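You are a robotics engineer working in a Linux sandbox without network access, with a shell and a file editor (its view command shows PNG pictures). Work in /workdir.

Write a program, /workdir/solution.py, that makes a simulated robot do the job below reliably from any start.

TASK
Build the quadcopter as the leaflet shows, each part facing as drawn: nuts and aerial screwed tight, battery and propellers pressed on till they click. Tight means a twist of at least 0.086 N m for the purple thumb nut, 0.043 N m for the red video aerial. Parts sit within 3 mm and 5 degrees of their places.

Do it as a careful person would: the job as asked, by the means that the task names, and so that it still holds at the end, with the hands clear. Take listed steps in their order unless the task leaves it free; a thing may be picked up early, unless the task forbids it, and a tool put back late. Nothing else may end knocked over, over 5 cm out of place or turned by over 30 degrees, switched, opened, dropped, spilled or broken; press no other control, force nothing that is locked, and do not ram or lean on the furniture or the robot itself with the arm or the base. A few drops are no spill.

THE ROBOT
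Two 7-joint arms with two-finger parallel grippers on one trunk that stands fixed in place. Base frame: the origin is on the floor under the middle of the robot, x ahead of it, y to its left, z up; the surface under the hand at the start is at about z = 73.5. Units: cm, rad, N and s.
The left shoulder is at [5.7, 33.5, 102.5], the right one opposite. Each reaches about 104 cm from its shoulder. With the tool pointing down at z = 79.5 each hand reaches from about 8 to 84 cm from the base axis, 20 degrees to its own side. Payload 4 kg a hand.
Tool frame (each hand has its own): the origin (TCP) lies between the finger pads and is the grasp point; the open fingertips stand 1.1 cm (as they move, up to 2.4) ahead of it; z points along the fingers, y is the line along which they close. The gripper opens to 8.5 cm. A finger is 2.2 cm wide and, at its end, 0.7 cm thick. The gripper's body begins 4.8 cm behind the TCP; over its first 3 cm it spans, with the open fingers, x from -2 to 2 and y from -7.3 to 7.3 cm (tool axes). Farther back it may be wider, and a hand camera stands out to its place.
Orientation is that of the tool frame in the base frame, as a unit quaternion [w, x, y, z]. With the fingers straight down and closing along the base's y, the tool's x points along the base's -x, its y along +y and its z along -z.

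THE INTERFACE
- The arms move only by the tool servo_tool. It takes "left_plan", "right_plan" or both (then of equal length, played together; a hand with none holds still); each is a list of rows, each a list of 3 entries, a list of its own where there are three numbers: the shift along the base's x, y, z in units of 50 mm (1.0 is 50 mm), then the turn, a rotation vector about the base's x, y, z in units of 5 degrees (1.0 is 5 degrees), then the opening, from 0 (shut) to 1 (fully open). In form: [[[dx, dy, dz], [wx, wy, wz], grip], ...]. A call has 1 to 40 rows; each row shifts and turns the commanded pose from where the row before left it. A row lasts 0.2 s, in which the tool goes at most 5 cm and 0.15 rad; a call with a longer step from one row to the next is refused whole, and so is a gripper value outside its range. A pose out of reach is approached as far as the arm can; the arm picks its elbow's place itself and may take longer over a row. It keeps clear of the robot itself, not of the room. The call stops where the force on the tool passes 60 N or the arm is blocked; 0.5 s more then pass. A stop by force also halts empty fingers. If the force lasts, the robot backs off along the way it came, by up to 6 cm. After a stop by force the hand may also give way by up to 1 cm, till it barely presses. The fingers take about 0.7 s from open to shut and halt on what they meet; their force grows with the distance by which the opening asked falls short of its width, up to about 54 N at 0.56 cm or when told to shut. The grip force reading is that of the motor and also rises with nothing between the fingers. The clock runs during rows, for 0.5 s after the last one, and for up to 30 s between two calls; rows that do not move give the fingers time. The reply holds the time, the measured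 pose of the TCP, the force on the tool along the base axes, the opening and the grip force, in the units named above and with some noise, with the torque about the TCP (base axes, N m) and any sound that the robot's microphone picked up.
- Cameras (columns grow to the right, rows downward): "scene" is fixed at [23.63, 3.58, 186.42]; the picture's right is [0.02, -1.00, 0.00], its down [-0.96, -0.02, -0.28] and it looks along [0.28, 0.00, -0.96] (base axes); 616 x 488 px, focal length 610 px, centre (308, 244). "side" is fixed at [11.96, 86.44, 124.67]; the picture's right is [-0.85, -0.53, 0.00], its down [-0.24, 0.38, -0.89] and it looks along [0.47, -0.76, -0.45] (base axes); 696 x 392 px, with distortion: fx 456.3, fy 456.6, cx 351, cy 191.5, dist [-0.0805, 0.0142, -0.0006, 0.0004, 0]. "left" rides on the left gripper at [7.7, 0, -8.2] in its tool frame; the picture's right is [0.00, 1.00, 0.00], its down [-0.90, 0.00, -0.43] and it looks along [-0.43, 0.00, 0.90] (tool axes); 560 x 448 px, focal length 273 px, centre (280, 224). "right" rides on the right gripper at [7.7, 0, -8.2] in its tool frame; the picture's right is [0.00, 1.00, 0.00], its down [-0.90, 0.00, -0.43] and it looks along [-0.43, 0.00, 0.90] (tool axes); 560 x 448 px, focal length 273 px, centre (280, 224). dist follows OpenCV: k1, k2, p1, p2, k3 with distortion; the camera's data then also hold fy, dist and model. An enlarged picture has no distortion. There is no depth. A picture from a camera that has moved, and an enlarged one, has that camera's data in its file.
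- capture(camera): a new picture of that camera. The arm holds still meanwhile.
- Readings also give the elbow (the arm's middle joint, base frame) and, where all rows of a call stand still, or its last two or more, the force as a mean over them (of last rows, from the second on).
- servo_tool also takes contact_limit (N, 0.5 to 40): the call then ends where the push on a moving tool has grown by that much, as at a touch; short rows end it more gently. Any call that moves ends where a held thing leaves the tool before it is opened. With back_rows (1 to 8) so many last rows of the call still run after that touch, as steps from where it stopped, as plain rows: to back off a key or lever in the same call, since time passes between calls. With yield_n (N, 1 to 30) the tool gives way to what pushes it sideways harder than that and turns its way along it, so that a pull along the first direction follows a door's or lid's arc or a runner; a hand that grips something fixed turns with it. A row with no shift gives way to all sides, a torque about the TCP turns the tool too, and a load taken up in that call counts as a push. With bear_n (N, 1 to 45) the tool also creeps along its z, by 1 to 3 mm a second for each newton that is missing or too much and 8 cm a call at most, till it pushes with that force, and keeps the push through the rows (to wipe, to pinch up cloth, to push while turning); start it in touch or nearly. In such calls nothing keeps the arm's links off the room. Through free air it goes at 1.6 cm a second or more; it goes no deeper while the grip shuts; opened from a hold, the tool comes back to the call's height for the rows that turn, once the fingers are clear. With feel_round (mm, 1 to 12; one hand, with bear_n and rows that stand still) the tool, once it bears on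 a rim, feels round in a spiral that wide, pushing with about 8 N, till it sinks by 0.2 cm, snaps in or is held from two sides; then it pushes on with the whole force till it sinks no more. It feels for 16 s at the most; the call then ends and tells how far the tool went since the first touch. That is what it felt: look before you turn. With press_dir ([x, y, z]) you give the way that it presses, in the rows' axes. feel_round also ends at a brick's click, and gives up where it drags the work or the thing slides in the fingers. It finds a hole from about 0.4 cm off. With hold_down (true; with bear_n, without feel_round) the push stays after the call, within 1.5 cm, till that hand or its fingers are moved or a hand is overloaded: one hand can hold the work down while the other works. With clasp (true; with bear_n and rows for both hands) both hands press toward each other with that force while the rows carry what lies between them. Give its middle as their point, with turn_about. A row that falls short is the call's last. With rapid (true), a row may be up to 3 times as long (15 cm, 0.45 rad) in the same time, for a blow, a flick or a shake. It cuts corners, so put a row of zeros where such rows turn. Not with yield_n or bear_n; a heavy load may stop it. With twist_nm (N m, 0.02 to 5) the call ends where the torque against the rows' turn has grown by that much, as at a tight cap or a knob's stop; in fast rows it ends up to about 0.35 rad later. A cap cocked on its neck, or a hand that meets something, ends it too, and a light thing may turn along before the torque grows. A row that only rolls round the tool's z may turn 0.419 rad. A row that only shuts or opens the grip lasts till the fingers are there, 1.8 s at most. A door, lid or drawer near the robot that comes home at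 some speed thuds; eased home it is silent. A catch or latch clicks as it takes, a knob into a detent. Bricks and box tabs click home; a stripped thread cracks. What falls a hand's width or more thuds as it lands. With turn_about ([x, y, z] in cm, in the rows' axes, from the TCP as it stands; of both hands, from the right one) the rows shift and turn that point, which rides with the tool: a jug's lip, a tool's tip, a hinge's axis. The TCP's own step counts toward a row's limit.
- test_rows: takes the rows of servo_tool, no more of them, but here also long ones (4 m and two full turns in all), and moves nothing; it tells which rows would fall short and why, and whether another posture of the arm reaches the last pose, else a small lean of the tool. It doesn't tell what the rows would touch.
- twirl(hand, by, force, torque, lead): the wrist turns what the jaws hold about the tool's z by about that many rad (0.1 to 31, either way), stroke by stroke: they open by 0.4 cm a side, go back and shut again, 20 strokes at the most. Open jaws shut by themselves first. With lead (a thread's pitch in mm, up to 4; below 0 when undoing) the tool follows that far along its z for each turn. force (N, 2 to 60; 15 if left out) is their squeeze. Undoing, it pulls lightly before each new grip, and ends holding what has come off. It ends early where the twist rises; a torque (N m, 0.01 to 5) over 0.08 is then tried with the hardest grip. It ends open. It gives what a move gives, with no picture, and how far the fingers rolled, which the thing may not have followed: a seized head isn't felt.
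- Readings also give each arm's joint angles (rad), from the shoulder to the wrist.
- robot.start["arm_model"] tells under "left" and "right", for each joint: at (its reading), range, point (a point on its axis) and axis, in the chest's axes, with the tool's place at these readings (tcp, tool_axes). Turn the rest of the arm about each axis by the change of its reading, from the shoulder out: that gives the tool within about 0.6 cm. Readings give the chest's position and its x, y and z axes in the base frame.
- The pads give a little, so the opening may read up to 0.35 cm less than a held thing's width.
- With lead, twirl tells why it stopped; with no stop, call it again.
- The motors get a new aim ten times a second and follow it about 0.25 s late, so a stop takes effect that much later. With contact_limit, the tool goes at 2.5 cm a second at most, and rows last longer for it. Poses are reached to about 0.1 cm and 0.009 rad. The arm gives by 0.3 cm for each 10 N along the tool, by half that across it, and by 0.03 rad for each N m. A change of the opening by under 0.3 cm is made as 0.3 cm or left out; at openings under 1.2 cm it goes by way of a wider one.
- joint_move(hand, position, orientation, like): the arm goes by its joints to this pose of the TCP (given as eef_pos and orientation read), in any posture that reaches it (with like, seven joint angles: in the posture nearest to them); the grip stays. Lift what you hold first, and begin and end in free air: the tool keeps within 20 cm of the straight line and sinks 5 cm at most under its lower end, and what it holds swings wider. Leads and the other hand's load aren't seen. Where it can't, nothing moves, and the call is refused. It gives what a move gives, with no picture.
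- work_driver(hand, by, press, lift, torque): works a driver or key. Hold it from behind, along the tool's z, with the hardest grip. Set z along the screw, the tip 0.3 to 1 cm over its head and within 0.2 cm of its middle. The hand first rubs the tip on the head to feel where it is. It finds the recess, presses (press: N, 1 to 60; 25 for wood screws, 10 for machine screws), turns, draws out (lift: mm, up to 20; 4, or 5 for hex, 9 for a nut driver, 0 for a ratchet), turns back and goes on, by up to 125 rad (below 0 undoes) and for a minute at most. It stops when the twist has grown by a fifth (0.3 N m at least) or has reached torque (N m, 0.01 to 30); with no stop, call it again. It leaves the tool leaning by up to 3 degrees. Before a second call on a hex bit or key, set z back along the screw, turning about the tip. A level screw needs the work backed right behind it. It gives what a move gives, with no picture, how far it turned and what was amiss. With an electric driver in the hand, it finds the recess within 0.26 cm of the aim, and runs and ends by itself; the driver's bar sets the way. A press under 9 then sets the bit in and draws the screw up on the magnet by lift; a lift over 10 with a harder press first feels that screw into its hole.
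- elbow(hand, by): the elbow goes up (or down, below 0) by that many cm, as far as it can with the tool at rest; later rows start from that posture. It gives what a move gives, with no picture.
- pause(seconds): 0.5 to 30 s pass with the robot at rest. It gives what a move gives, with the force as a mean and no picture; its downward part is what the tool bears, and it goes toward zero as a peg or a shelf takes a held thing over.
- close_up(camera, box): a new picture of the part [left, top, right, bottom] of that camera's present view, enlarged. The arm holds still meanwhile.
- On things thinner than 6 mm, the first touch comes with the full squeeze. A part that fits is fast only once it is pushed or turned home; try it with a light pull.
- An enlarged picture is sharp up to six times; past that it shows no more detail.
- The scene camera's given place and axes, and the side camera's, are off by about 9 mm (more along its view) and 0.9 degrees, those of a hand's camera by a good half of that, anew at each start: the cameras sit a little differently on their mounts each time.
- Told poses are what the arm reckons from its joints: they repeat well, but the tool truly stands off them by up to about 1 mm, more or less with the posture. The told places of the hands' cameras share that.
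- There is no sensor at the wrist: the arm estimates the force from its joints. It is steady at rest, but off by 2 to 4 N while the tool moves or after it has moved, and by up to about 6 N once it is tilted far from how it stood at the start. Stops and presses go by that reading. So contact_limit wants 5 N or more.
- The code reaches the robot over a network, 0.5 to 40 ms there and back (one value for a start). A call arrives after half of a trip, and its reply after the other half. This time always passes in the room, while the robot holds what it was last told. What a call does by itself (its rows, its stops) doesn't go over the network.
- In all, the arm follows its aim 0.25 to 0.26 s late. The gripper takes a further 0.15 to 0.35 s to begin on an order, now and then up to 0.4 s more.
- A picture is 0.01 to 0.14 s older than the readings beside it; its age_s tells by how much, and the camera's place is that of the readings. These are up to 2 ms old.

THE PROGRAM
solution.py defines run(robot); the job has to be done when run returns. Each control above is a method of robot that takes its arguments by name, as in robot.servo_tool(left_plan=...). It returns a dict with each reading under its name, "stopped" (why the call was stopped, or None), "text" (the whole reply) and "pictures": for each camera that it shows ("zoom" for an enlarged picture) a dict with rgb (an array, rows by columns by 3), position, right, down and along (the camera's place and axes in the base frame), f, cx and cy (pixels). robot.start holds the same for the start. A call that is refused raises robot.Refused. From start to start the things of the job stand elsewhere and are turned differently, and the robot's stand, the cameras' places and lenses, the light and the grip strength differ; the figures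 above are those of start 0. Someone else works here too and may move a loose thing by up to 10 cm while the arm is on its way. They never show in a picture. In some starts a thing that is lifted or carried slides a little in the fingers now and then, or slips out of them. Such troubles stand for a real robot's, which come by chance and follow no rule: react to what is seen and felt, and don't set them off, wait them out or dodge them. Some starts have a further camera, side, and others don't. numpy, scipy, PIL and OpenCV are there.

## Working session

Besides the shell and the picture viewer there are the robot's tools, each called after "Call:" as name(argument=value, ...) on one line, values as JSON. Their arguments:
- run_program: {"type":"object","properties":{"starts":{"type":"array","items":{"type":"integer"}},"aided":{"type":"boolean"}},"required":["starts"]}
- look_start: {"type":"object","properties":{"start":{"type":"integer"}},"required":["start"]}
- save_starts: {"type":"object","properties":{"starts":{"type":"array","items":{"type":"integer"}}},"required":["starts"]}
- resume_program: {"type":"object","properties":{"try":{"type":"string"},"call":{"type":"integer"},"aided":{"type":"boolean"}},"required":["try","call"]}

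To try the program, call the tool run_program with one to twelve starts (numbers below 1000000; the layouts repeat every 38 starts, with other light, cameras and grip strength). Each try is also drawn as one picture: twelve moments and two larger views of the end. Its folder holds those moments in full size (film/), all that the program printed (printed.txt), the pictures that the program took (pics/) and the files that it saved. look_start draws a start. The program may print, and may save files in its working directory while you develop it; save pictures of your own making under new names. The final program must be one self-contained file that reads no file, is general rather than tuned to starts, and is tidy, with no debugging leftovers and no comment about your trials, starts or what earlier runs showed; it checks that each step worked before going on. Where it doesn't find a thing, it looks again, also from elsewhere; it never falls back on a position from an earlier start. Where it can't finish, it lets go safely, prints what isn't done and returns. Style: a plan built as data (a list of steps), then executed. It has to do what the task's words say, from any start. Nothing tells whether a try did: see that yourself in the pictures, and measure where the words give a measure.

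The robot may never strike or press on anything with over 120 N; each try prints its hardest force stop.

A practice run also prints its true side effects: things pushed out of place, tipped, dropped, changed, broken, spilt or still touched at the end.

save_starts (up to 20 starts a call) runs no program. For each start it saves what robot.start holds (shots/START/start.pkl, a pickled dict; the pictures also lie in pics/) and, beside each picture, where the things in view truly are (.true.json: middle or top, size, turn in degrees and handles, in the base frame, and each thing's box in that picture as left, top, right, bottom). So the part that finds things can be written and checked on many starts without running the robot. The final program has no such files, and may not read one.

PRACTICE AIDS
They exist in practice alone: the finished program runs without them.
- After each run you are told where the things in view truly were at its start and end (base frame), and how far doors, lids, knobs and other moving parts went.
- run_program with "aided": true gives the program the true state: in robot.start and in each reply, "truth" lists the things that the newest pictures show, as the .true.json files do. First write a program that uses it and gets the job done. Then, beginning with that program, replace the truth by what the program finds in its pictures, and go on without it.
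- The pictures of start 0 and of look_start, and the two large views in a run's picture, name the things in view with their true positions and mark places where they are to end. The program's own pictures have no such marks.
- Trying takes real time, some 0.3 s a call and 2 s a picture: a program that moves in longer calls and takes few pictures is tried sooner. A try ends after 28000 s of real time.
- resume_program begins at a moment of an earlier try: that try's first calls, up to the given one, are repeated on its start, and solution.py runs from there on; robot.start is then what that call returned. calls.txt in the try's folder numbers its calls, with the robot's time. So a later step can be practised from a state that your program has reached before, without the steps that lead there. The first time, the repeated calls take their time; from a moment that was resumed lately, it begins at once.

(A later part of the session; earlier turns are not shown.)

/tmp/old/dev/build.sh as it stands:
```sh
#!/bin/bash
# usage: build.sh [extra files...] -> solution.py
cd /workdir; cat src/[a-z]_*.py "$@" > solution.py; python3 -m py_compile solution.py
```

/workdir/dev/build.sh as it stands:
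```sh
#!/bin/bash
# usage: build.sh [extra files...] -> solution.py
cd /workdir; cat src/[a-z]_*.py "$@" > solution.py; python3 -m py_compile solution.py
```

```bash
cd /workdir && dev/build.sh && wc solution.py && sed -n 1,520p solution.py
```

```text
  2445  14116 120527 solution.py
from contextlib import suppress
from dataclasses import dataclass, replace
from functools import cached_property, lru_cache, partial
from itertools import chain, islice, product

import cv2
import numpy as np
from scipy import ndimage
from scipy.optimize import least_squares
from scipy.spatial import cKDTree
from scipy.spatial.transform import Rotation

# ----------------------------------------------------------------------------
# Geometry. Lengths are in cm, angles in degrees, poses are 4 x 4 matrices.
# ----------------------------------------------------------------------------

UP = np.array([0.0, 0.0, 1.0])


def pose(rotation=None, place=(0, 0, 0)):
    result = np.eye(4)
    if rotation is not None:
        result[:3, :3] = rotation
    result[:3, 3] = place
    return result


def shift(x=0.0, y=0.0, z=0.0):
    return pose(None, (x, y, z))


def turn(axis, degrees):
    return pose(Rotation.from_euler(axis, degrees, degrees=True).as_matrix())


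def flat(x, y, yaw=0.0, z=0.0):
    return shift(x, y, z) @ turn("z", yaw)


def inverse(T):
    return pose(T[:3, :3].T, -T[:3, :3].T @ T[:3, 3])


def apply(T, points):
    return np.asarray(points, float) @ T[:3, :3].T + T[:3, 3]


def from_step(step):
    """The pose for a shift and a rotation vector (rad), six numbers."""
    return pose(Rotation.from_rotvec(step[3:]).as_matrix(), step[:3])


def to_step(T):
    return np.r_[T[:3, 3], Rotation.from_matrix(T[:3, :3]).as_rotvec()]


def about(point, T):
    """The same motion, but about a point instead of the origin."""
    return shift(*point) @ T @ shift(*np.negative(point))


def yaw_of(T):
    return np.degrees(np.arctan2(T[1, 0], T[0, 0]))


def tilt_of(T):
    return np.degrees(np.arccos(np.clip(T[2, 2], -1, 1)))


def wrap(degrees, period=360.0):
    return (degrees + period / 2) % period - period / 2


def unit(v):
    v = np.asarray(v, float)
    return v / np.maximum(np.linalg.norm(v, axis=-1, keepdims=True), 1e-12)


def heading(degrees):
    return np.array([np.cos(np.radians(degrees)), np.sin(np.radians(degrees)), 0.0])


# ----------------------------------------------------------------------------
# Shapes: every thing is a list of painted convex solids.
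# ----------------------------------------------------------------------------

PAINTS = {
    "mat": (100, 140, 112), "black": (28, 28, 32), "white": (205, 205, 205),
    "grey": (160, 160, 168), "steel": (130, 135, 132), "red": (185, 55, 50),
    "orange": (215, 120, 55), "yellow": (225, 190, 45), "brass": (160, 130, 50),
    "blue": (45, 90, 175), "purple": (110, 60, 160), "unsure": (0, 0, 0),
}
PAINT_NAMES = list(PAINTS)
PAINT_RGB = np.array(list(PAINTS.values()), float)
MAT, STEEL, UNSURE = (PAINT_NAMES.index(name) for name in ("mat", "steel", "unsure"))


class Solid:
    """A convex solid, given as a stack of anticlockwise rings of corners."""

    def __init__(self, rings, paint):
        self.rings = np.asarray(rings, float)
        self.paint = paint

    def moved(self, T):
        return Solid(apply(T, self.rings), self.paint)


def prism(outline, z0, z1, paint):
    return Solid([[(x, y, z) for x, y in outline] for z in (z0, z1)], paint)


def oblong(x0, x1, y0, y1, radius=0.0, steps=3):
    """The outline of a rectangle with rounded corners."""
    corners = [(x1 - radius, y1 - radius), (x0 + radius, y1 - radius),
               (x0 + radius, y0 + radius), (x1 - radius, y0 + radius)]
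    angles = np.linspace(0, 90, steps + 1) if radius else [0]
    return [np.add(corner, radius * heading(90 * k + a)[:2])
            for k, corner in enumerate(corners) for a in angles]


def block(x0, x1, half_width, z0, z1, paint, radius=0.0, y=0.0):
    return prism(oblong(x0, x1, y - half_width, y + half_width, radius), z0, z1, paint)


def lathe(x, y, profile, paint, sides=20):
    """A solid of revolution; the profile lists (radius, height) from below."""
    rim = np.array([heading(360 * k / sides) for k in range(sides)])
    return Solid([rim * radius + (x, y, z) for radius, z in profile], paint)


def spot(x, y, radius, z, paint="black"):
    return lathe(x, y, [(radius, z), (radius, z + 0.004)], paint, 16)


def around(solids, angles):
    return [solid.moved(turn("z", angle)) for angle in angles for solid in solids]


class Shape:
    """The solids of one thing, packed for casting rays and listing edges."""

    def __init__(self, solids):
        self.solids = solids
        self.paints = np.array([PAINT_NAMES.index(solid.paint) for solid in solids])
        self.points = np.concatenate([solid.rings.reshape(-1, 3) for solid in solids])
        planes, edges, self.faces, self.corners = [], [], [], []
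        point, face = 0, 0
        for number, solid in enumerate(solids):
            rings = solid.rings
            k, n = rings.shape[:2]
            after = np.roll(rings, -1, 1)
            caps = np.cross(rings[[0, -1]], after[[0, -1]]).sum(1) * [[-1], [1]]
            sides = np.cross(after[1:] - rings[:-1], rings[1:] - after[:-1])
            normals = unit(np.concatenate([caps[:1], sides.reshape(-1, 3), caps[1:]]))
            planes.append(np.c_[normals, (rings.reshape(-1, 3) @ normals.T).max(0)])
            corner = point + np.arange(k * n).reshape(k, n)
            side = face + 1 + np.arange((k - 1) * n).reshape(k - 1, n)
            band = np.vstack([np.full(n, face), side, np.full(n, side.max() + 1)])
            for columns in ((corner, np.roll(corner, -1, 1), band[:-1], band[1:]),
                            (corner[:-1], corner[1:], np.roll(side, 1, 1), side)):
                edges.append(np.stack([*columns, np.full_like(columns[0], number)], -1).reshape(-1, 5))
            self.faces.append(slice(face, face + len(normals)))
            self.corners.append(slice(point, point + k * n))
            point, face = point + k * n, face + len(normals)
        self.planes, self.edges = np.concatenate(planes), np.concatenate(edges)
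        self.middles = np.array([self.points[span].mean(0) for span in self.corners])
        self.radii = np.array([np.linalg.norm(self.points[span] - middle, axis=1).max()
                               for span, middle in zip(self.corners, self.middles)])
        self.middle = (self.points.min(0) + self.points.max(0)) / 2
        self.radius = np.linalg.norm(self.points - self.middle, axis=1).max()

    def cast(self, eye, rays):
        """Distance, paint and surface normal where each unit ray first meets the shape."""
        reach = np.full(len(rays), np.inf)
        paint = np.full(len(rays), MAT)
        normal = np.zeros((len(rays), 3))
        offsets = self.middles - eye
        near = (offsets ** 2).sum(1)[:, None] - (offsets @ rays.T) ** 2 < self.radii[:, None] ** 2
        for number in np.flatnonzero(near.any(1)):
            which = np.flatnonzero(near[number])
            planes = self.planes[self.faces[number]]
            slope = rays[which] @ planes[:, :3].T + 1e-12
            cross = (planes[:, 3] - planes[:, :3] @ eye) / slope
            entries = np.where(slope < 0, cross, -np.inf)
            entry, leave = entries.max(1), np.where(slope > 0, cross, np.inf).min(1)
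            hit = (entry < leave) & (entry > 0) & (entry < reach[which])
            reach[which[hit]] = entry[hit]
            paint[which[hit]] = self.paints[number]
            normal[which[hit]] = planes[entries[hit].argmax(1), :3]
        return reach, paint, normal

    def surface(self, spacing):
        """Points spread over the outside."""
        ends = self.points[self.edges[:, :2]]
        counts = np.ceil(np.linalg.norm(ends[:, 1] - ends[:, 0], axis=1) / spacing).astype(int) + 1
        points = [np.linspace(a, b, count) for (a, b), count in zip(ends, counts)]
        across = np.arange(-self.radius, self.radius, spacing)
        grid = np.stack(np.meshgrid(across, across, [0.0]), -1).reshape(-1, 3)
        for axis, sign in product(range(3), (1, -1)):
            eye = self.middle + 300 * sign * np.roll(UP, axis)
            rays = unit(self.middle + np.roll(grid, axis, 1) - eye)
            reach = self.cast(eye, rays)[0]
            points.append((eye + rays * np.minimum(reach, 1e3)[:, None])[np.isfinite(reach)])
        points = np.concatenate(points)
        return points[np.unique(np.rint(points / (0.6 * spacing)), axis=0, return_index=True)[1]]

    def gap(self, points, within=3.0):
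        """How near the points come to the shape (a low estimate); below 0 if one is inside."""
        nearest = within
        for faces, corners in zip(self.faces, self.corners):
            box = self.points[corners]
            close = points[((points > box.min(0) - nearest) & (points < box.max(0) + nearest)).all(1)]
            if len(close):
                nearest = min(nearest, (close @ self.planes[faces, :3].T - self.planes[faces, 3]).max(1).min())
        return nearest


def apart(shape, A, B):
    """How far a shape's points lie apart, at most, between two poses."""
    return np.linalg.norm(apply(A, shape.points) - apply(B, shape.points), axis=1).max()


# ----------------------------------------------------------------------------
# The parts. Each has x toward the drone's nose, z up and z = 0 at its foot.
# ----------------------------------------------------------------------------

CORNERS = (45, 135, 225, 315)
POST, STUD, PIN, MOTOR = 2.157, 4.8, 6.4, 7.7
DECK, ROOF, BELL = 0.8, 3.8, 4.12


def plate(tab_end, z0, z1):
    body = [(8.0, 1.4), (7.3, 2.1), (-7.0, 2.1), (-7.7, 1.4), (-7.7, -1.4), (-7.0, -2.1), (7.3, -2.1), (8.0, -1.4)]
    return [prism(body, z0, z1, "black"), block(-2.6, 2.6, 3.3, z0, z1, "black"),
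            *around([block(3, tab_end, 1.1, z0, z1, "black")], CORNERS)]


def peg(x, radius, z0, z1, paint, cone=0.3):
    return lathe(x, 0, [(radius, z0), (radius, z1 - cone), (0.45 * radius, z1)], paint, 12)


def rails(x, half_length, z0, z1, angles):
    """Orange walls whose inner face, at x, is bevelled along the top."""
    rings = [[(a, b, z) for a, b in oblong(x + bevel, x + 0.32, -half_length, half_length)]
             for z, bevel in ((z0, 0), (z1 - 0.17, 0), (z1, 0.17))]
    return around([Solid(rings, "orange")], angles)


def bottom_plate():
    seat = rails(1.03, 1.55, DECK, 1.6, (0, 180)) + rails(1.23, 1.33, DECK, 1.6, (90, 270))
    pegs = [peg(STUD, 0.2, DECK, 5.38, "steel"), peg(PIN, 0.19, DECK, 1.6, "steel"), peg(POST, 0.14, DECK, 3.4, "brass")]
    return plate(7.1, 0.5, DECK) + around(pegs, CORNERS) + [wall.moved(shift(6.4)) for wall in seat]


def top_plate():
    return [*plate(5.7, 0, 0.28), *around([spot(STUD, 0, 0.24, 0.28, "unsure")], CORNERS),
            *rails(3.64, 1.2, 0.28, 0.97, (0, 180)), *rails(1.79, 1.6, 0.28, 1.28, (90, 270)),
            *[block(-3.2, -2.4, 0.26, 0.28, 0.29, "brass", y=y) for y in (-0.6, 0.6)],
            lathe(0, 0, [(0.56, 0.28), (0.56, 0.48)], "brass", 6).moved(flat(-6.4, 0, 30)),
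            peg(-6.4, 0.3, 0.48, 1.19, "brass", 0.2)]


def board(paint):
    return [block(-1.95, 1.95, 1.95, 0.72, 0.89, paint, 0.2),
            *around([spot(POST, 0, 0.18, 0.89), lathe(POST, 0, [(0.41, 0), (0.41, 0.72)], "steel", 12)], CORNERS),
            *[block(-1, 1, 0.25, 0.89, 1.11, "white", y=y) for y in (-1.7, 1.7)], block(-1, 1, 1.95, 0.4, 0.72, "unsure")]


def driver_board():
    fins = [block(-1.06, 1.06, 0.095, 0.89, 1.13, "steel", y=0.362 * k) for k in range(-3, 4)]
    capacitor = lathe(0, 0, [(0.49, 1.95), (0.49, 3.6)], "yellow").moved(shift(z=0.66) @ turn("y", -90))
    return [*board("blue"), *fins, capacitor]


def controller():
    arrow = [block(-0.91, 0, 0.31, 1.15, 1.16, "white"), prism([(0, -0.81), (0.96, 0), (0, 0.81)], 1.15, 1.16, "white")]
    return [*board("purple"), block(-1.08, 1.08, 1.08, 0.89, 1.15, "black"), *arrow]


def drone_camera():
    lens = lathe(0, 0, [(0.685, 1.0), (0.685, 2.1), (0.585, 2.2)], "black")
    return [block(-1, 1, 1.2, 0, 2.45, "white", 0.22), lens.moved(shift(z=1.6) @ turn("y", 90))]


def motor_arm(paint):
    """The origin lies under the stud's hole, and x points toward the motor."""
    windings = around([block(0.61, 1.0, 0.195, BELL, BELL + 0.01, "orange")], range(0, 360, 60))
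    motor = [lathe(0, 0, [(1.13, 0), (1.6, 1.61), (1.6, 2.21)], paint),
             lathe(0, 0, [(1.35, 2.21), (1.35, 2.64)], "black"),
             lathe(0, 0, [(1.4, 2.64), (1.4, 3.74), (1.16, BELL)], "steel"),
             spot(0, 0, 1.16, BELL, "white"), peg(0, 0.255, BELL, 4.95, "steel"), *windings]
    return [block(-0.805, 0.805, 0.805, DECK, ROOF, paint, 0.22), spot(0, 0, 0.226, ROOF),
            block(0, 2.41, 0.805, DECK, 2.2, paint, 0.22), spot(PIN - STUD, 0, 0.226, 2.2),
            block(2.2, 6.7, 0.7, 0.99, 2.14, paint), block(2.2, 6.5, 0.267, 2.14, 2.31, "black"),
            *[block(x - 0.4, x + 0.4, 0.71, 1.26, 1.86, "black") for x in (3.3, 4.5, 5.7)],
            lathe(3.2, 0, [(0.5, 0), (0.5, 0.99)], paint, 12), *[solid.moved(shift(MOTOR)) for solid in motor]]


def thumb_nut():
    return [lathe(0, 0, [(0.77, 0), (0.77, 1.79)], "purple", 24), spot(0, 0, 0.23, 1.79), spot(0, 0, 0.23, -0.004)]


def aerial():
    return [lathe(0, 0, [(0.555, 0), (0.655, 0.1), (0.655, 1.6)], "brass"),
            lathe(0, 0, [(0.615, 1.6), (0.3, 2.17)], "black"), lathe(0, 0, [(0.3, 2.17), (0.3, 5.0)], "black"),
            lathe(0, 0, [(0.43, 5.0), (0.895, 5.3), (0.895, 6.81), (0.59, 7.21)], "red")]


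def battery():
    return [block(-3.6, 3.61, 1.755, 0, 2.97, "grey", 0.3), block(-3.61, -2.325, 1.76, 0.15, 2.975, "red", 0.3),
            block(-1.775, 3.26, 1.305, 2.97, 2.98, "white")]


def propeller(paint, hand):
    """The blades lean one way or the other, as hand is 1 or -1."""
    stations = [(0.6, 0.345, 0.21), (1.7, 0.58, 0.27), (2.9, 0.74, 0.26),
                (4.2, 0.68, 0.195), (5.6, 0.45, 0.1), (6.33, 0.12, 0.02)]
    rings = [[(x, side * half, 0.35 + side * hand * rise + skin) for side, skin in
              ((1, -0.03), (1, 0.03), (-1, 0.03), (-1, -0.03))] for x, half, rise in stations]
    blade = [Solid(rings[k:k + 2], paint) for k in range(5)]
    hub = lathe(0, 0, [(0.71, 0), (0.71, 1.62), (0.53, 1.95), (0.22, 2.2)], paint)
    return [hub, *around(blade, (0, 120, 240))]


def stand():
    return [block(-2, 2, 2, 0, 0.79, "steel", 0.4), block(-1.95, 1.95, 1.95, 0.79, 0.8, "grey", 0.35),
            peg(0, 0.28, 0.8, 1.5, "steel")]


def leaflet():
    """The origin lies at the middle of its foot, and it leans toward x."""
    return [block(0, 30.7, 21.5, -0.3, 0, "white").moved(shift(z=0.15) @ turn("y", -60)),
            block(0.5, 20, 21.5, 0, 0.2, "unsure")]


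def fingertip(width):
    """How far the fingertips stand ahead of the TCP at this opening."""
    return 2.4 - 5.715 * (1 - np.sqrt(1 - (width / 11.43 - 0.103) ** 2))


def gripper(width, margin=0.0):
    """The hand's outer form in the tool frame."""
    tip, half = fingertip(width), width / 2

    def taper(*sections):
        return Solid([[(x, y, z) for x, y in oblong(x0 - margin, x1 + margin, y0 - margin, y1 + margin)]
                      for z, x0, x1, y0, y1 in sections], "unsure")

    finger = [taper((tip - 3.8, -1.1, 1.1, half, half + 0.75), (tip + margin, -1.1, 1.1, half, half + 0.75)),
              taper((tip - 3.8, -0.8, 0.8, half + 0.5, half + 1.6), (tip - 0.5, -0.8, 0.8, half + 0.5, half + 1.4)),
              taper((-7.8, -2, 2, 0.3, 5.8 + 0.35 * half), (tip - 5.4, -2, 2, 0.75 * half, half + 3.3),
                    (tip - 3.8, -1.6, 1.6, half, half + 1.8))]
    return [*around(finger, (0, 180)), taper((-7.8, -2, 2, -4, 4), (-4.8, -2, 2, -4, 4))]


def wrist():
    """What lies behind the hand, in the tool frame: the wrist and its cameras."""
    return [lathe(0, 0, [(4.8, -36), (4.8, -7.8)], "unsure", 8), block(3, 10.8, 1.8, -12.3, -7.3, "unsure"),
            block(-6.5, 0, 2.5, -12, -6.5, "unsure"), block(0, 8.5, 4.8, -21, -15, "unsure")]


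# ----------------------------------------------------------------------------
# Measuring: the edges of a shape are fitted to the edges in a picture.
# ----------------------------------------------------------------------------

# Colour contrast is judged mostly by hue, since glare and shade change brightness.
CONTRAST = np.array([[0.13, 0.13, 0.13], [-0.5, 1.0, -0.5], [0.7, 0.0, -0.7]])
# The light on the two sides of an edge: either may lie in shade.
LIGHTINGS = [(1, 1), (1, 0.4), (0.4, 1)]


class View:
    """A picture with the pose of its camera (x right, y down, z along)."""

    def __init__(self, picture, correction=np.eye(4)):
        axes = np.column_stack([picture[key] for key in ("right", "down", "along")])
        self.told = pose(Rotation.from_matrix(axes).as_matrix(), picture["position"])
        self.camera = self.told @ correction
        self.rgb = picture["rgb"]
        self.f = picture["f"]
        self.centre = np.array([picture["cx"], picture["cy"]]) - 0.5
        self.size = np.array(self.rgb.shape[1::-1])
        self.blurred = {}

    @property
    def eye(self):
        return self.camera[:3, 3]

    def project(self, points):
        local = apply(inverse(self.camera), points)
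        return self.centre + self.f * local[..., :2] / np.maximum(local[..., 2:], 0.5)

    def rays(self, pixels):
        local = (np.asarray(pixels, float) - self.centre) / self.f
        return unit(np.concatenate([local, np.ones_like(local[..., :1])], -1)) @ self.camera[:3, :3].T

    def on_level(self, pixels, z):
        rays = self.rays(pixels)
        return self.eye + rays * (z - self.eye[2]) / np.minimum(rays[..., 2:], -0.05)

    def inside(self, pixels, margin=0):
        return ((pixels >= margin) & (pixels < self.size - 1 - margin)).all(-1)

    def colours(self, pixels, blur):
        blur = max(0.5, round(2 * blur) / 2)
        if blur not in self.blurred:
            self.blurred[blur] = cv2.GaussianBlur(np.float32(self.rgb @ CONTRAST.T), (0, 0), blur)
        return cv2.remap(self.blurred[blur], np.float32(pixels), None, cv2.INTER_LINEAR,
                         borderMode=cv2.BORDER_REPLICATE)

    def expect(self, scene, pixels):
        """Distance, paint and colour to be expected at the pixels; a scene lists (shape, pose)."""
        rays = self.rays(pixels)
        reach, paint = np.full(len(rays), np.inf), np.full(len(rays), MAT)
        facing_up = np.ones(len(rays))
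        for shape, T in scene:
            r, p, normal = shape.cast(apply(inverse(T), self.eye), rays @ T[:3, :3])
            nearer = r < reach
            reach[nearer], paint[nearer] = r[nearer], p[nearer]
            facing_up[nearer] = normal[nearer] @ T[2, :3]
        shade = 0.6 + 0.4 * np.clip(facing_up, -0.4, 1)
        return reach, paint, (PAINT_RGB[paint] * shade[:, None]) @ CONTRAST.T


class Outline:
    """Points on those edges of a shape that should show in a view."""

    def __init__(self, view, shape, T, others=(), count=700):
        eye = apply(inverse(T), view.eye)
        facing = shape.planes[:, :3] @ eye > shape.planes[:, 3]
        first, second = shape.edges[:, 2], shape.edges[:, 3]
        bend = (shape.planes[first, :3] * shape.planes[second, :3]).sum(1)
        edges = shape.edges[(facing[first] != facing[second]) | (facing[first] & (bend < 0.5))]
        ends = view.project(apply(T, shape.points[edges[:, :2]]))
        lengths = np.linalg.norm(ends[:, 1] - ends[:, 0], axis=1)
        marks = np.r_[0, np.cumsum(lengths)]
        along = np.arange(0.5, marks[-1], max(2.0, min(8.0, marks[-1] / (3 * count))))
        which = np.searchsorted(marks, along) - 1
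        share = ((along - marks[which]) / lengths[which])[:, None]
        corners = edges[which, :2]
        points = shape.points[corners[:, 0]] * (1 - share) + shape.points[corners[:, 1]] * share
        normals = unit(ends[which, 1] - ends[which, 0])[:, ::-1] * [1, -1]
        pixels = view.project(apply(T, points))
        keep = view.inside(pixels, 4)
        points, normals, pixels = points[keep], normals[keep], pixels[keep]

        distance = np.linalg.norm(points - eye, axis=1)
        aside = normals * (0.02 * view.f / distance)[:, None]
        reach, paint, colour = (a.reshape(2, len(points), *a.shape[1:]) for a in view.expect(
            [(shape, T), *others], np.concatenate([pixels - aside, pixels + aside])))
        changes = np.stack([after * colour[1] - before * colour[0] for before, after in LIGHTINGS], -1)
        mirrors_mat = (paint == STEEL).any(0) & (paint == MAT).any(0)
        keep = ((reach.min(0) > distance - 0.35) & (paint != UNSURE).all(0) & ~mirrors_mat
                & (np.linalg.norm(changes[..., 0], axis=1) > 12))
        self.points, self.normals = points[keep], normals[keep]
        self.changes = changes[keep] / np.linalg.norm(changes[keep], axis=1, keepdims=True)

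    def __len__(self):
        return len(self.points)


class Matches:
    """For each outline point, the edges of the right colours that lie across it."""

    def __init__(self, view, outline, T, span):
        self.view, self.points, self.normals = view, outline.points, outline.normals
        placed = apply(T, outline.points)
        self.pixels = view.project(placed)
        self.scale = view.f / np.linalg.norm(placed - view.eye, axis=1)
        stride = max(0.5, span * np.median(self.scale) / 14)
        self.offsets = np.arange(-15, 16) * stride
        across = self.pixels[:, None] + self.normals[:, None] * self.offsets[:, None]
        sideways = self.normals[:, None, ::-1] * [1, -1] * max(1.0, stride)
        profile = sum(view.colours(across + k * sideways, 0.6 * stride) for k in (-1, 0, 1)) / 3
        slope = (profile[:, 2:] - profile[:, :-2]) * max(1.0, 1 / stride)
        agreeing = (slope @ outline.changes).max(2)
        strength = np.linalg.norm(slope, axis=2)
        self.evidence = np.maximum(agreeing, 0) ** 2 / (strength ** 2 + 8.0 ** 2)
        before, here, after = agreeing[:, :-2], agreeing[:, 1:-1], agreeing[:, 2:]
        peaks = (here > before) & (here >= after) & view.inside(across[:, 2:-2], 1)
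        bulge = np.where(peaks, before - 2 * here + after, -1)
        self.places = self.offsets[2:-2] + stride * 0.5 * (before - after) / bulge * peaks
        self.weights = self.evidence[:, 1:-1] * peaks

    def best_slide(self):
        """The shift in the picture (pixels) that lays the outline best on the edges."""
        steps = np.arange(-12, 13)
        slides = np.stack(np.meshgrid(steps, steps), -1).reshape(-1, 2)
        slides = slides[np.linalg.norm(slides, axis=1) <= 12]
        columns = np.rint(slides @ self.normals.T).astype(int) + 14
        votes = self.evidence[np.arange(len(self.normals)), columns].mean(1)
        return slides[votes.argmax()] * (self.offsets[1] - self.offsets[0])

    def misfit(self, T, tolerance, slide=(0, 0)):
        """Gap (cm) from each point to its likeliest edge, and the trust in it."""
        moved = ((self.view.project(apply(T, self.points)) - self.pixels) * self.normals).sum(1)
        gaps = (self.places - moved[:, None]) / self.scale[:, None]
        expected = (self.normals @ slide / self.scale)[:, None]
        likelihood = self.weights * np.exp(-0.5 * ((gaps - expected) / tolerance) ** 2)
        rows, best = np.arange(len(gaps)), likelihood.argmax(1)
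        return gaps[rows, best], likelihood[rows, best]

    def equations(self, T, pivot):
        """How a small shift, and turn about the pivot, moves each point across its edge."""
        placed = apply(T, self.points)
        camera = self.view.camera
        local = apply(inverse(camera), placed)
        lean = (self.normals * local[:, :2]).sum(1) / local[:, 2]
        across = np.c_[self.normals, -lean] * (self.view.f / local[:, 2] / self.scale)[:, None]
        across = across @ camera[:3, :3].T
        return np.c_[across, np.cross(placed - pivot, across)]


class Fit:
    """A measured pose, and the share of its outline that lies on edges."""

    def __init__(self, T, score=0.0, seen=0):
        self.pose, self.score, self.seen = T, score, seen
```

View /workdir/runs/054_start168/film.png

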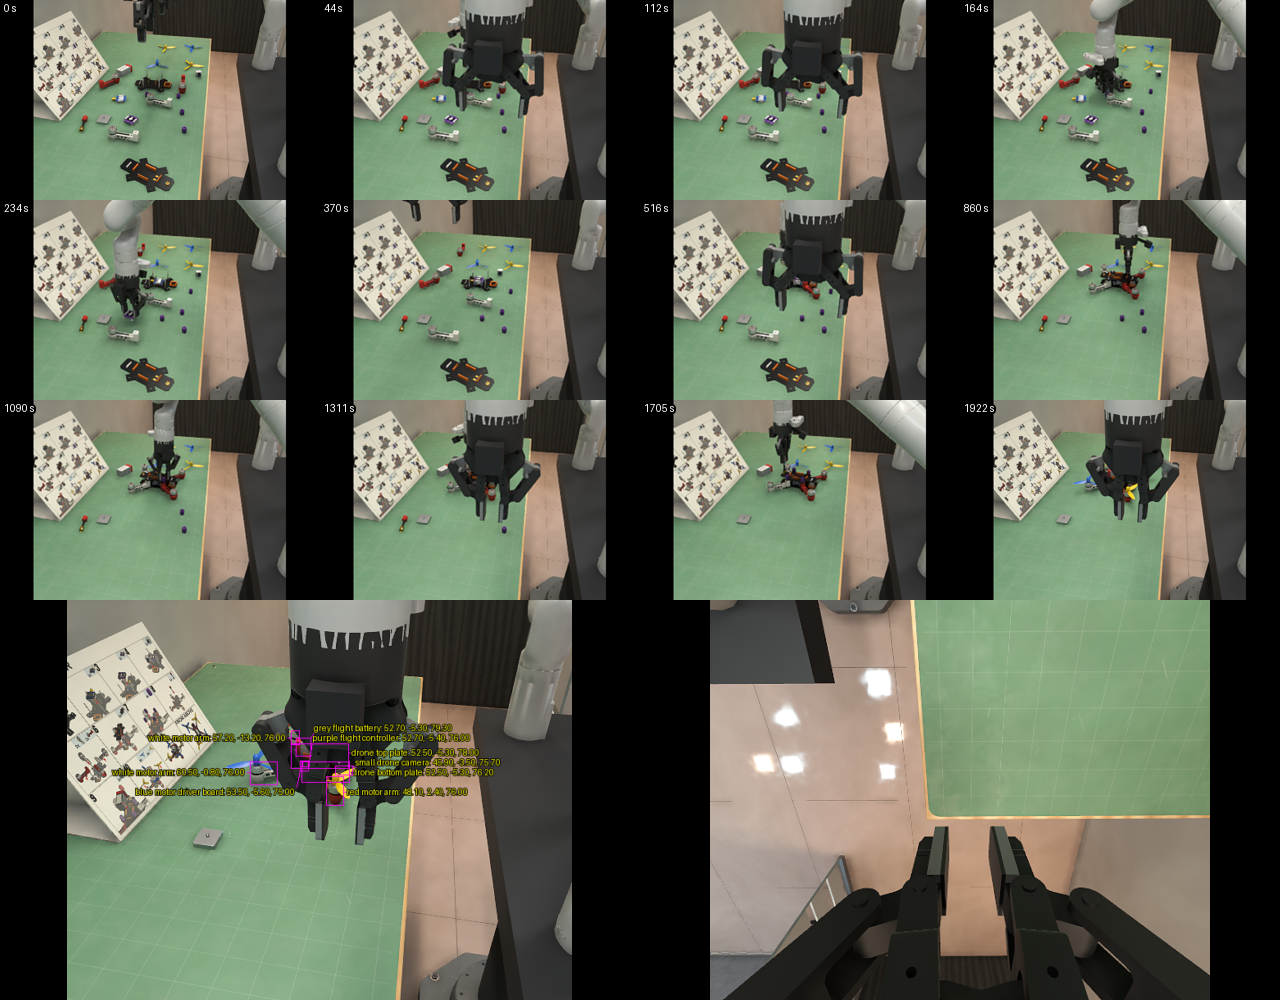

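```bash
cd /workdir && sed -n 520,870p solution.py
```

```text
def fit(views, shape, guess, others, slack, span, frame=np.eye(4)):
    """Fit a shape to the views, starting within span of the truth.

    The slack tells how far the pose may stray from the guess: along the frame's
    axes (cm), then about them (degrees).
    """
    axes = np.kron(np.eye(2), frame[:3, :3])
    stiffness = axes / np.r_[slack[:3], np.radians(slack[3:])] ** 2 @ axes.T
    coarseness = max(np.linalg.norm(apply(guess, shape.middle) - view.eye) / view.f for view in views)
    finest = max(0.02, 0.9 * coarseness)
    T, first = guess, True
    while True:
        tolerance = max(finest, span / 4)
        outlines = [(view, Outline(view, shape, T, others)) for view in views]
        found = [Matches(view, outline, T, 4 * tolerance) for view, outline in outlines if len(outline) > 10]
        if not found:
            return Fit(guess)
        slides = [m.best_slide() if first else np.zeros(2) for m in found]
        for narrowing in (0.7, 0.85, 0.7, 0.6, 0.5):
            pivot = apply(T, shape.middle)
            rows = np.concatenate([m.equations(T, pivot) for m in found])
            gaps, trust = np.concatenate([m.misfit(T, max(0.8 * finest, narrowing * tolerance), slide)
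                                          for m, slide in zip(found, slides)], 1)
            slides = [np.zeros(2)] * len(found)
            weights = trust / (trust + 0.15) / (2.5 * tolerance) ** 2 * min(1.0, 400 / len(gaps))
            strayed = np.r_[pivot - apply(guess, shape.middle), to_step(T @ inverse(guess))[3:]]
            information = rows.T @ (rows * weights[:, None])
            step = np.linalg.solve(information + stiffness, rows.T @ (weights * gaps) - stiffness @ strayed)
            T = about(pivot, from_step(step)) @ T
        if span <= 2 * finest:
            break
        span, first = span / 2, False
    trust = np.concatenate([m.misfit(T, 1.5 * finest)[1] for m in found])
    return Fit(T, float(np.mean(trust > 0.2)), len(trust))


def best_fit(view, shape, guesses, others, slack, span, frame=np.eye(4), enough=0.68):
    """The best fit from several guesses, which are tried only till one is good enough."""
    best = Fit(guesses[0])
    for guess in guesses:
        found = fit([view], shape, guess, others, slack, span, frame)
        best = found if found.score >= best.score else best
        if best.score >= enough:
            break
    return best


# ----------------------------------------------------------------------------
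# Finding: pictures are laid onto a map of the table, where patterns are sought.
# ----------------------------------------------------------------------------

TABLE = 73.5
CELL = 0.3
LEVELS = np.arange(0, 5.1, 0.5)
TONES = ["mat", "black", "white", "red", "orange", "yellow", "blue", "purple"]
TONE_OF_PAINT = np.array([TONES.index(name) if name in TONES else
                          {"grey": 2, "steel": 2, "brass": 5, "unsure": -1}[name] for name in PAINT_NAMES])
TELLING = np.array([0, 1, 1, 3, 3, 3, 3, 3])
# Rows: the tone seen. Columns: the tone it speaks for, then 1. Glare turns dark paints white.
SPEAKS_FOR = np.float32(np.c_[np.eye(8), np.ones(8)])
SPEAKS_FOR[2, [1, 6, 7]] = 0.5, 0.2, 0.2
SPEAKS_FOR_BEYOND = np.float32(np.c_[np.full(8, 0.7), np.diag([0, 0.5, 0.5, 1, 0.3, 0.3, 1, 1])[:, 1:], np.ones(8)])
UNSEEN = np.array([0.6] + [0.2] * 7)
HUE_ENDS = [(13, "red"), (33, "orange"), (75, "yellow"), (190, "mat"), (243, "blue"), (325, "purple"), (361, "red")]


def tones_of(view):
    """Each pixel's tone, with the mat serving as the white balance."""
    rgb = cv2.GaussianBlur(np.float32(view.rgb), (0, 0), 0.8)
    red, green, blue = rgb.transpose(2, 0, 1)
    mat = (green > 1.15 * red) & (green > 1.05 * blue) & (green > 50)
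    if mat.mean() > 0.02:
        rgb *= np.float32(PAINT_RGB[MAT] / np.median(rgb[mat], 0))
    hue, saturation, value = cv2.cvtColor(rgb, cv2.COLOR_RGB2HSV).transpose(2, 0, 1)
    ends, names = zip(*HUE_ENDS)
    tones = np.array([TONES.index(name) for name in names], np.uint8)[np.searchsorted(ends, hue)]
    plain = saturation * value < np.where(tones == 0, 0.13 * value + 2, 0.17 * value + 13)
    tones[plain] = np.where(value[plain] < 80, TONES.index("black"), TONES.index("white"))
    return tones


def pixels_of(view):
    return np.stack(np.meshgrid(*map(np.arange, view.size)), -1)


def filled(shape, corners):
    """A mask of the convex hull of corners given as (column, row)."""
    hull = cv2.convexHull(np.ascontiguousarray(np.rint(np.clip(corners, -2e4, 2e4)), np.int32))
    return cv2.fillConvexPoly(np.zeros(shape, np.uint8), hull, 1) > 0


def inland(table, points):
    """How far points lie inside the table's outline."""
    inward = unit(table.mean(0) - (table + np.roll(table, 1, 0)) / 2)
    return (np.asarray(points)[..., :2] @ inward.T - (table * inward).sum(1)).min(-1)


def floor_around(table):
    """What shows beyond the table's edge, as a shape of unknown colour."""
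    outer = table + 25 * unit(table - table.mean(0))
    slabs = [cv2.convexHull(np.float32([table[k - 1], table[k], outer[k], outer[k - 1]]))[:, 0] for k in range(4)]
    return Shape([prism(slab, TABLE - 1, TABLE - 0.1, "unsure") for slab in slabs])


class Chart:
    """For each level over the table, cell and tone: how far the views speak for that tone.

    What lies beyond the table's edge counts little, and what lies within the
    corners of a screen not at all.
    """
    LOW, HIGH = np.array([15.0, -78.0]), np.array([115.0, 78.0])

    def __init__(self, views, table=None, screen=None):
        self.size = np.ceil((self.HIGH - self.LOW) / CELL).astype(int)
        self.places = self.LOW + CELL * np.stack(np.meshgrid(*map(np.arange, self.size), indexing="ij"), -1)
        votes = np.zeros((len(LEVELS), *self.size, len(TONES) + 1), np.float32)
        for view in views:
            pixels, tones = pixels_of(view), tones_of(view)
            marks = SPEAKS_FOR[tones]
            downward = -view.rays(pixels)[..., 2]
            trust = np.clip((1 - downward) / 0.09, 0.1, 1) * (downward > 0.4)
            if table is not None:
                beyond = inland(table, view.on_level(pixels, TABLE)) < 0.3
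                marks[beyond] = SPEAKS_FOR_BEYOND[tones[beyond]]
                trust[beyond] = np.minimum(trust[beyond], 0.1)
            if screen is not None:
                trust[filled(tones.shape, view.project(screen))] = 0
            marks = cv2.GaussianBlur(marks * np.float32(trust[..., None]), (0, 0), 0.3 * CELL * view.f / (view.eye[2] - TABLE))
            lens = np.array([[view.f, 0, view.centre[0]], [0, view.f, view.centre[1]], [0, 0, 1]])
            for k, level in enumerate(LEVELS):
                ground = np.column_stack([(0, CELL, 0), (CELL, 0, 0), np.r_[self.LOW, TABLE + level] - view.eye])
                votes[k] += cv2.warpPerspective(marks, lens @ view.camera[:3, :3].T @ ground, tuple(self.size[::-1]),
                                                flags=cv2.INTER_NEAREST | cv2.WARP_INVERSE_MAP)
        self.seen = votes[..., -1] > 0.05
        self.shares = votes[..., :-1] / np.maximum(votes[..., -1:], 0.05)
        self.shares[~self.seen] = UNSEEN

    def cells(self, places):
        cells = np.rint((np.asarray(places)[..., :2] - self.LOW) / CELL).astype(int)
        return tuple(np.clip(cells[..., k], 0, self.size[k] - 1) for k in (0, 1))

    def tabletop(self):
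        """The corners of the largest stretch of mat."""
        mat = cv2.morphologyEx(np.uint8(self.seen[0] & (self.shares[0, ..., 0] > 0.5)), cv2.MORPH_OPEN, np.ones((5, 5)))
        outline = max(cv2.findContours(mat, cv2.RETR_EXTERNAL, cv2.CHAIN_APPROX_SIMPLE)[0], key=cv2.contourArea)
        return self.LOW + CELL * cv2.boxPoints(cv2.minAreaRect(outline))[:, ::-1]

    def covered(self, points, margin):
        marks = np.ones(self.size, bool)
        marks[self.cells(points)] = False
        return ndimage.distance_transform_edt(marks, CELL) <= margin

    def matches(self, pattern, taken, count):
        """The best places for a pattern outside the taken cells, as (score, pose), the best first."""
        seeds = np.argwhere(~taken & (self.shares[pattern.levels[0], ..., pattern.tones[0]] > 0.35))
        seeds = seeds[::1 + len(seeds) // 4000]
        shares, strides = self.shares.ravel(), np.array(self.shares.strides) // self.shares.itemsize
        around_it = pattern.tones == 0
        best, best_yaw = np.zeros(len(seeds)), np.zeros(len(seeds))
        for yaw in pattern.yaws:
            offsets = np.rint(apply(turn("z", yaw), pattern.points - pattern.points[0])[:, :2] / CELL).astype(int)
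            index = (seeds @ strides[1:3])[:, None] + offsets @ strides[1:3] + pattern.tones
            found = shares.take(index + pattern.levels * strides[0], mode="clip")
            found[:, around_it] = np.maximum(found[:, around_it], shares.take(index[:, around_it], mode="clip"))
            score = np.exp(np.log(found @ pattern.groups + 0.01) @ pattern.weights)
            best_yaw = np.where(score > best, yaw, best_yaw)
            best = np.maximum(best, score)
        lever = (pattern.middle - pattern.points[0])[:2] @ [1, 1j]
        middles = self.places[tuple(seeds.T)] @ [1, 1j] + lever * np.exp(1j * np.radians(best_yaw))
        results = []
        while len(results) < count and best.max(initial=0) > 0.3:
            k = best.argmax()
            T = flat(*self.places[tuple(seeds[k])], best_yaw[k], TABLE) @ shift(*-pattern.points[0, :2])
            results.append((best[k], T @ pattern.rest))
            other_way = abs(wrap(best_yaw - best_yaw[k], pattern.period)) > 65
            best = best * ((abs(middles - middles[k]) > 3) | other_way)
        return results


class Pattern:
    """How a shape at rest looks from above: points with their tones, and mat around them."""

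    def __init__(self, shape, rest, period):
        self.rest, self.period, self.middle = rest, period, apply(rest, shape.points).mean(0)
        corners = apply(rest, shape.points)[:, :2]
        step = 0.1 if shape.radius < 10 else 0.3
        axes = [np.arange(low - 1.2, high + 1.2, step) for low, high in zip(corners.min(0), corners.max(0))]
        grid = np.stack(np.meshgrid(*axes, [0.0], indexing="ij"), -1)[:, :, 0]
        eye = np.array([0, 0, 500.0])
        reach, paint, _ = shape.cast(apply(inverse(rest), eye), unit(grid - eye).reshape(-1, 3) @ rest[:3, :3])
        reach, tones = reach.reshape(grid.shape[:2]), TONE_OF_PAINT[paint].reshape(grid.shape[:2])
        gap, nearest = ndimage.distance_transform_edt(np.isinf(reach), step, return_indices=True)
        heights = (np.linalg.norm(grid - eye, axis=-1) - reach)[tuple(nearest)]
        tones[(heights > LEVELS[-1]) | (tones[tuple(nearest)] < 0) | ((gap > 0) & (abs(gap - 0.6) > 0.15))] = -1

        areas = np.bincount(tones[tones >= 0], minlength=len(TONES)) * step ** 2
        telling = areas ** 0.3 * TELLING
        shown = [tone for tone in np.argsort(-telling) if areas[tone] > 1.1]
        cells = []
        for tone in shown:
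            depth = ndimage.distance_transform_edt(tones == tone, step)
            inner = np.argwhere(depth >= np.clip(0.7 * depth.max(), step, 0.3))
            picks = np.linspace(0, len(inner) - 1, int(np.clip(2 * areas[tone], 12, 45))).astype(int)
            cells += [np.unravel_index(depth.argmax(), depth.shape), *inner[picks]]
        cells = tuple(np.transpose(cells))
        self.points, self.tones = grid[cells], tones[cells]
        self.levels = np.rint(heights[cells] / LEVELS[1]).astype(int)
        member = self.tones[:, None] == shown
        self.groups = np.float32(member / member.sum(0))
        self.weights = areas[shown] ** 0.3 / (areas[shown] ** 0.3).sum()
        extent = max(3, np.linalg.norm(self.points - self.points[0], axis=1).max())
        self.yaws = np.linspace(0, period, int(np.ceil(np.radians(period) * extent / 0.8)), endpoint=False)


def likeness(view, shape, T, others=()):
    """How well the tones in a view agree with a shape in this pose, each tone counting alike."""
    corners = view.project(apply(T, shape.points))
    low, high = np.clip(corners.min(0), 0, view.size - 1), np.clip(corners.max(0), 0, view.size - 1)
    pixels = np.stack(np.meshgrid(*np.linspace(low, high, 45).T), -1).reshape(-1, 2)
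    reach, paint, _ = view.expect([(shape, T)], pixels)
    expected = np.where(reach < view.expect(others, pixels)[0], TONE_OF_PAINT[paint], -1)
    expected[paint == STEEL] = -1
    columns, rows = np.rint(pixels).astype(int).T
    seen = tones_of(view)[rows, columns]
    agreement = SPEAKS_FOR[seen, expected]
    counts = np.bincount(expected[expected >= 0], minlength=len(TONES))
    sums = np.bincount(expected[expected >= 0], agreement[expected >= 0], len(TONES))
    weights = np.sqrt(counts)
    return float((sums / np.maximum(counts, 1)) @ weights / max(weights.sum(), 1))


# ----------------------------------------------------------------------------
# Seeking a part that has fallen, and may lie any way up, on or against others.
# ----------------------------------------------------------------------------

SIGHTS = unit(np.array([heading(137.508 * k) * np.sqrt(1 - z * z) + z * UP
                        for k, z in enumerate(np.linspace(-1, 1, 160))]))
LOOSE = (1, 1, 1, 12, 12, 12)
NUT_TURNED_OVER = shift(z=1.79) @ turn("x", 180)
PLAIN_CONTRAST = 4.0


class Silhouettes:
    """For each of the sights: points of a shape (from its middle) that show, their tones and their area."""

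    def __init__(self, shape, count=120):
        across = np.linspace(-shape.radius, shape.radius, 50)
        grid = np.stack(np.meshgrid(across, across), -1).reshape(-1, 2)
        sides = []
        for sight in SIGHTS:
            rays = unit(grid @ np.linalg.svd(sight[None])[2][1:] - 300 * sight)
            reach, paint, _ = shape.cast(shape.middle + 300 * sight, rays)
            hits = np.flatnonzero(~np.isin(paint, (MAT, STEEL, UNSURE)))
            picks = hits[np.linspace(0, len(hits) - 1, count).astype(int)]
            sides.append((300 * sight + rays[picks] * reach[picks, None], TONE_OF_PAINT[paint[picks]],
                          len(hits) * (across[1] - across[0]) ** 2))
        self.points, self.tones, self.areas = map(np.array, zip(*sides))


class Clues:
    """What a view shows that neither the mat nor the things of the scene account for."""

    def __init__(self, view, scene, table):
        self.view, self.tones = view, tones_of(view)
        self.scale = view.f / np.linalg.norm(view.on_level(view.size / 2, TABLE) - view.eye)
        hulls = np.zeros((len(TONES) + 1, *self.tones.shape), np.uint8)
        for shape, T in scene:
            corners = view.project(apply(T, shape.points))
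            for span, paint in zip(shape.corners, shape.paints):
                hulls[-1 if shape.radius > 20 else TONE_OF_PAINT[paint]] |= filled(self.tones.shape, corners[span])
        hulls[-1] |= inland(table, view.on_level(pixels_of(view), TABLE)) < 0.3
        hulls = np.array([cv2.dilate(hull, np.ones((int(0.5 * self.scale) + 3,) * 2)) for hull in hulls])
        explained = (hulls.transpose(1, 2, 0) * SPEAKS_FOR[self.tones]).max(-1)
        explained[hulls.any(0) & (self.tones == TONES.index("black"))] = 1
        self.novelty = (1 - explained) * (self.tones > 0)

    def seeds(self, tones, generator, count):
        """Places where a thing of these tones may lie."""
        weights = np.isin(self.tones, tones) * TELLING[self.tones] * self.novelty
        drawn = generator.random(weights.shape) < weights * count / max(weights.sum(), 40 * self.scale ** 2)
        pixels = np.argwhere(drawn)[:, ::-1]
        return self.view.on_level(pixels, TABLE + generator.uniform(0, 7, (len(pixels), 1)))

    def gains(self, blur):
        """For each second pixel and each tone: how far it speaks for a stray thing of that tone."""
        tones, novelty = self.tones[::2, ::2], self.novelty[::2, ::2, None]
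        gains = (0.2 + 1.1 * novelty) * SPEAKS_FOR[tones, :-1] - 0.15 * (1 + novelty)
        gains[tones == 0] = -1
        return cv2.GaussianBlur(gains, (0, 0), blur * self.scale / 2)


def support(maps, silhouettes, turns, middles):
    """For poses given by their turns and middles: the area of the silhouette that the views bear out."""
    total, seen = np.zeros(len(turns)), np.full(len(turns), 0.7)
    for view, gains in maps:
        shown = np.flatnonzero(view.inside(view.project(middles)))
        sights = (np.einsum("mji,mj->mi", turns[shown], view.eye - middles[shown]) @ SIGHTS.T).argmax(1)
        pixels = view.project(silhouettes.points[sights] @ turns[shown].transpose(0, 2, 1) + middles[shown, None])
        inside = view.inside(pixels)
        columns, rows = np.rint(pixels * inside[..., None] / 2 - 0.01).astype(int).transpose(2, 0, 1)
        total[shown] += (gains[rows, columns, silhouettes.tones[sights]] * inside).mean(1) * silhouettes.areas[sights]
        seen[shown] += inside.mean(1)
    return total / seen


def rummage(views, kind, scene, table):
    """Likely poses of a stray part, the best first: many random ones are improved, and the worse ones dropped."""
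    generator, shape, silhouettes = np.random.default_rng(len(scene)), kind.shape, kind.silhouettes
    clues = [Clues(view, [*scene, (view.fingers, view.tool)], table) for view in views]
    seeds = np.concatenate([clue.seeds(silhouettes.tones, generator, 6000 / len(clues)) for clue in clues])
    if len(seeds) < 10:
        return []
    seeds = generator.choice(seeds, 5000)
    turns = Rotation.random(len(seeds), generator)
    middles = seeds - turns.apply(generator.choice(silhouettes.points.reshape(-1, 3), len(seeds)))
    for blur, rounds in ((0.6, 3), (0.5, 5), (0.4, 8), (0.3, 12), (0.2, 18), (0.12, 25)):
        maps = [(clue.view, clue.gains(blur * min(1, shape.radius / 3))) for clue in clues]
        scores = support(maps, silhouettes, turns.as_matrix(), middles)
        for _ in range(rounds):
            jitter = generator.normal(0, blur, (len(turns), 6)) * generator.uniform(0.2, 1, (len(turns), 1))
            new_turns, new_middles = Rotation.from_rotvec(0.7 * jitter[:, 3:]) * turns, middles + jitter[:, :3]
            lowest = (new_turns.as_matrix()[:, 2] @ (shape.points - shape.middle).T).min(1)
            new_middles[:, 2] = np.maximum(new_middles[:, 2], TABLE - 0.1 - lowest)
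            new_scores = support(maps, silhouettes, new_turns.as_matrix(), new_middles)
            better = new_scores > scores
            turns[better], middles[better], scores[better] = new_turns[better], new_middles[better], new_scores[better]
        best = np.argsort(-scores)[:len(scores) // 2]
        turns, middles, scores = turns[best], middles[best], scores[best]
    poses = []
    for rotation, middle in zip(turns.as_matrix(), middles[scores > 0.1 * silhouettes.areas.mean()]):
        T = pose(rotation, middle) @ shift(*-shape.middle)
        if all(min(apart(shape, T @ turn("z", spin), other) for spin in kind.spins) > 0.35 * shape.radius for other in poses):
            poses.append(T)
    return poses[:6]


def pin_down(views, kind, guesses, scene):
    """The pose that suits close views from all round, or None; the first guess is also tried turned over."""
    shape, outcomes = kind.shape, [(0.0, None)]
    flips = [about(kind.cloud.mean(0), turn(axis, angle)) for axis, angle in (("z", 0), ("x", 180), ("y", 180), ("z", 180))]
    for guess in [guesses[0] @ flip for flip in flips] + guesses[1:]:
        found = fit(views, shape, guess, scene, LOOSE, 0.8)
        alike = np.mean([likeness(view, shape, found.pose, scene) for view in views])
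        outcomes.append((found.score * alike * (1 - tilt_of(found.pose) / 5000), found.pose))
    merit, T = max(outcomes, key=lambda outcome: outcome[0])
    if merit < 0.35:
        return None
    upright_on_table = tilt_of(T) < 4 and abs(T[2, 3] - TABLE) < 0.25
    return flat(*T[:2, 3], yaw_of(T), TABLE) if upright_on_table else T
```

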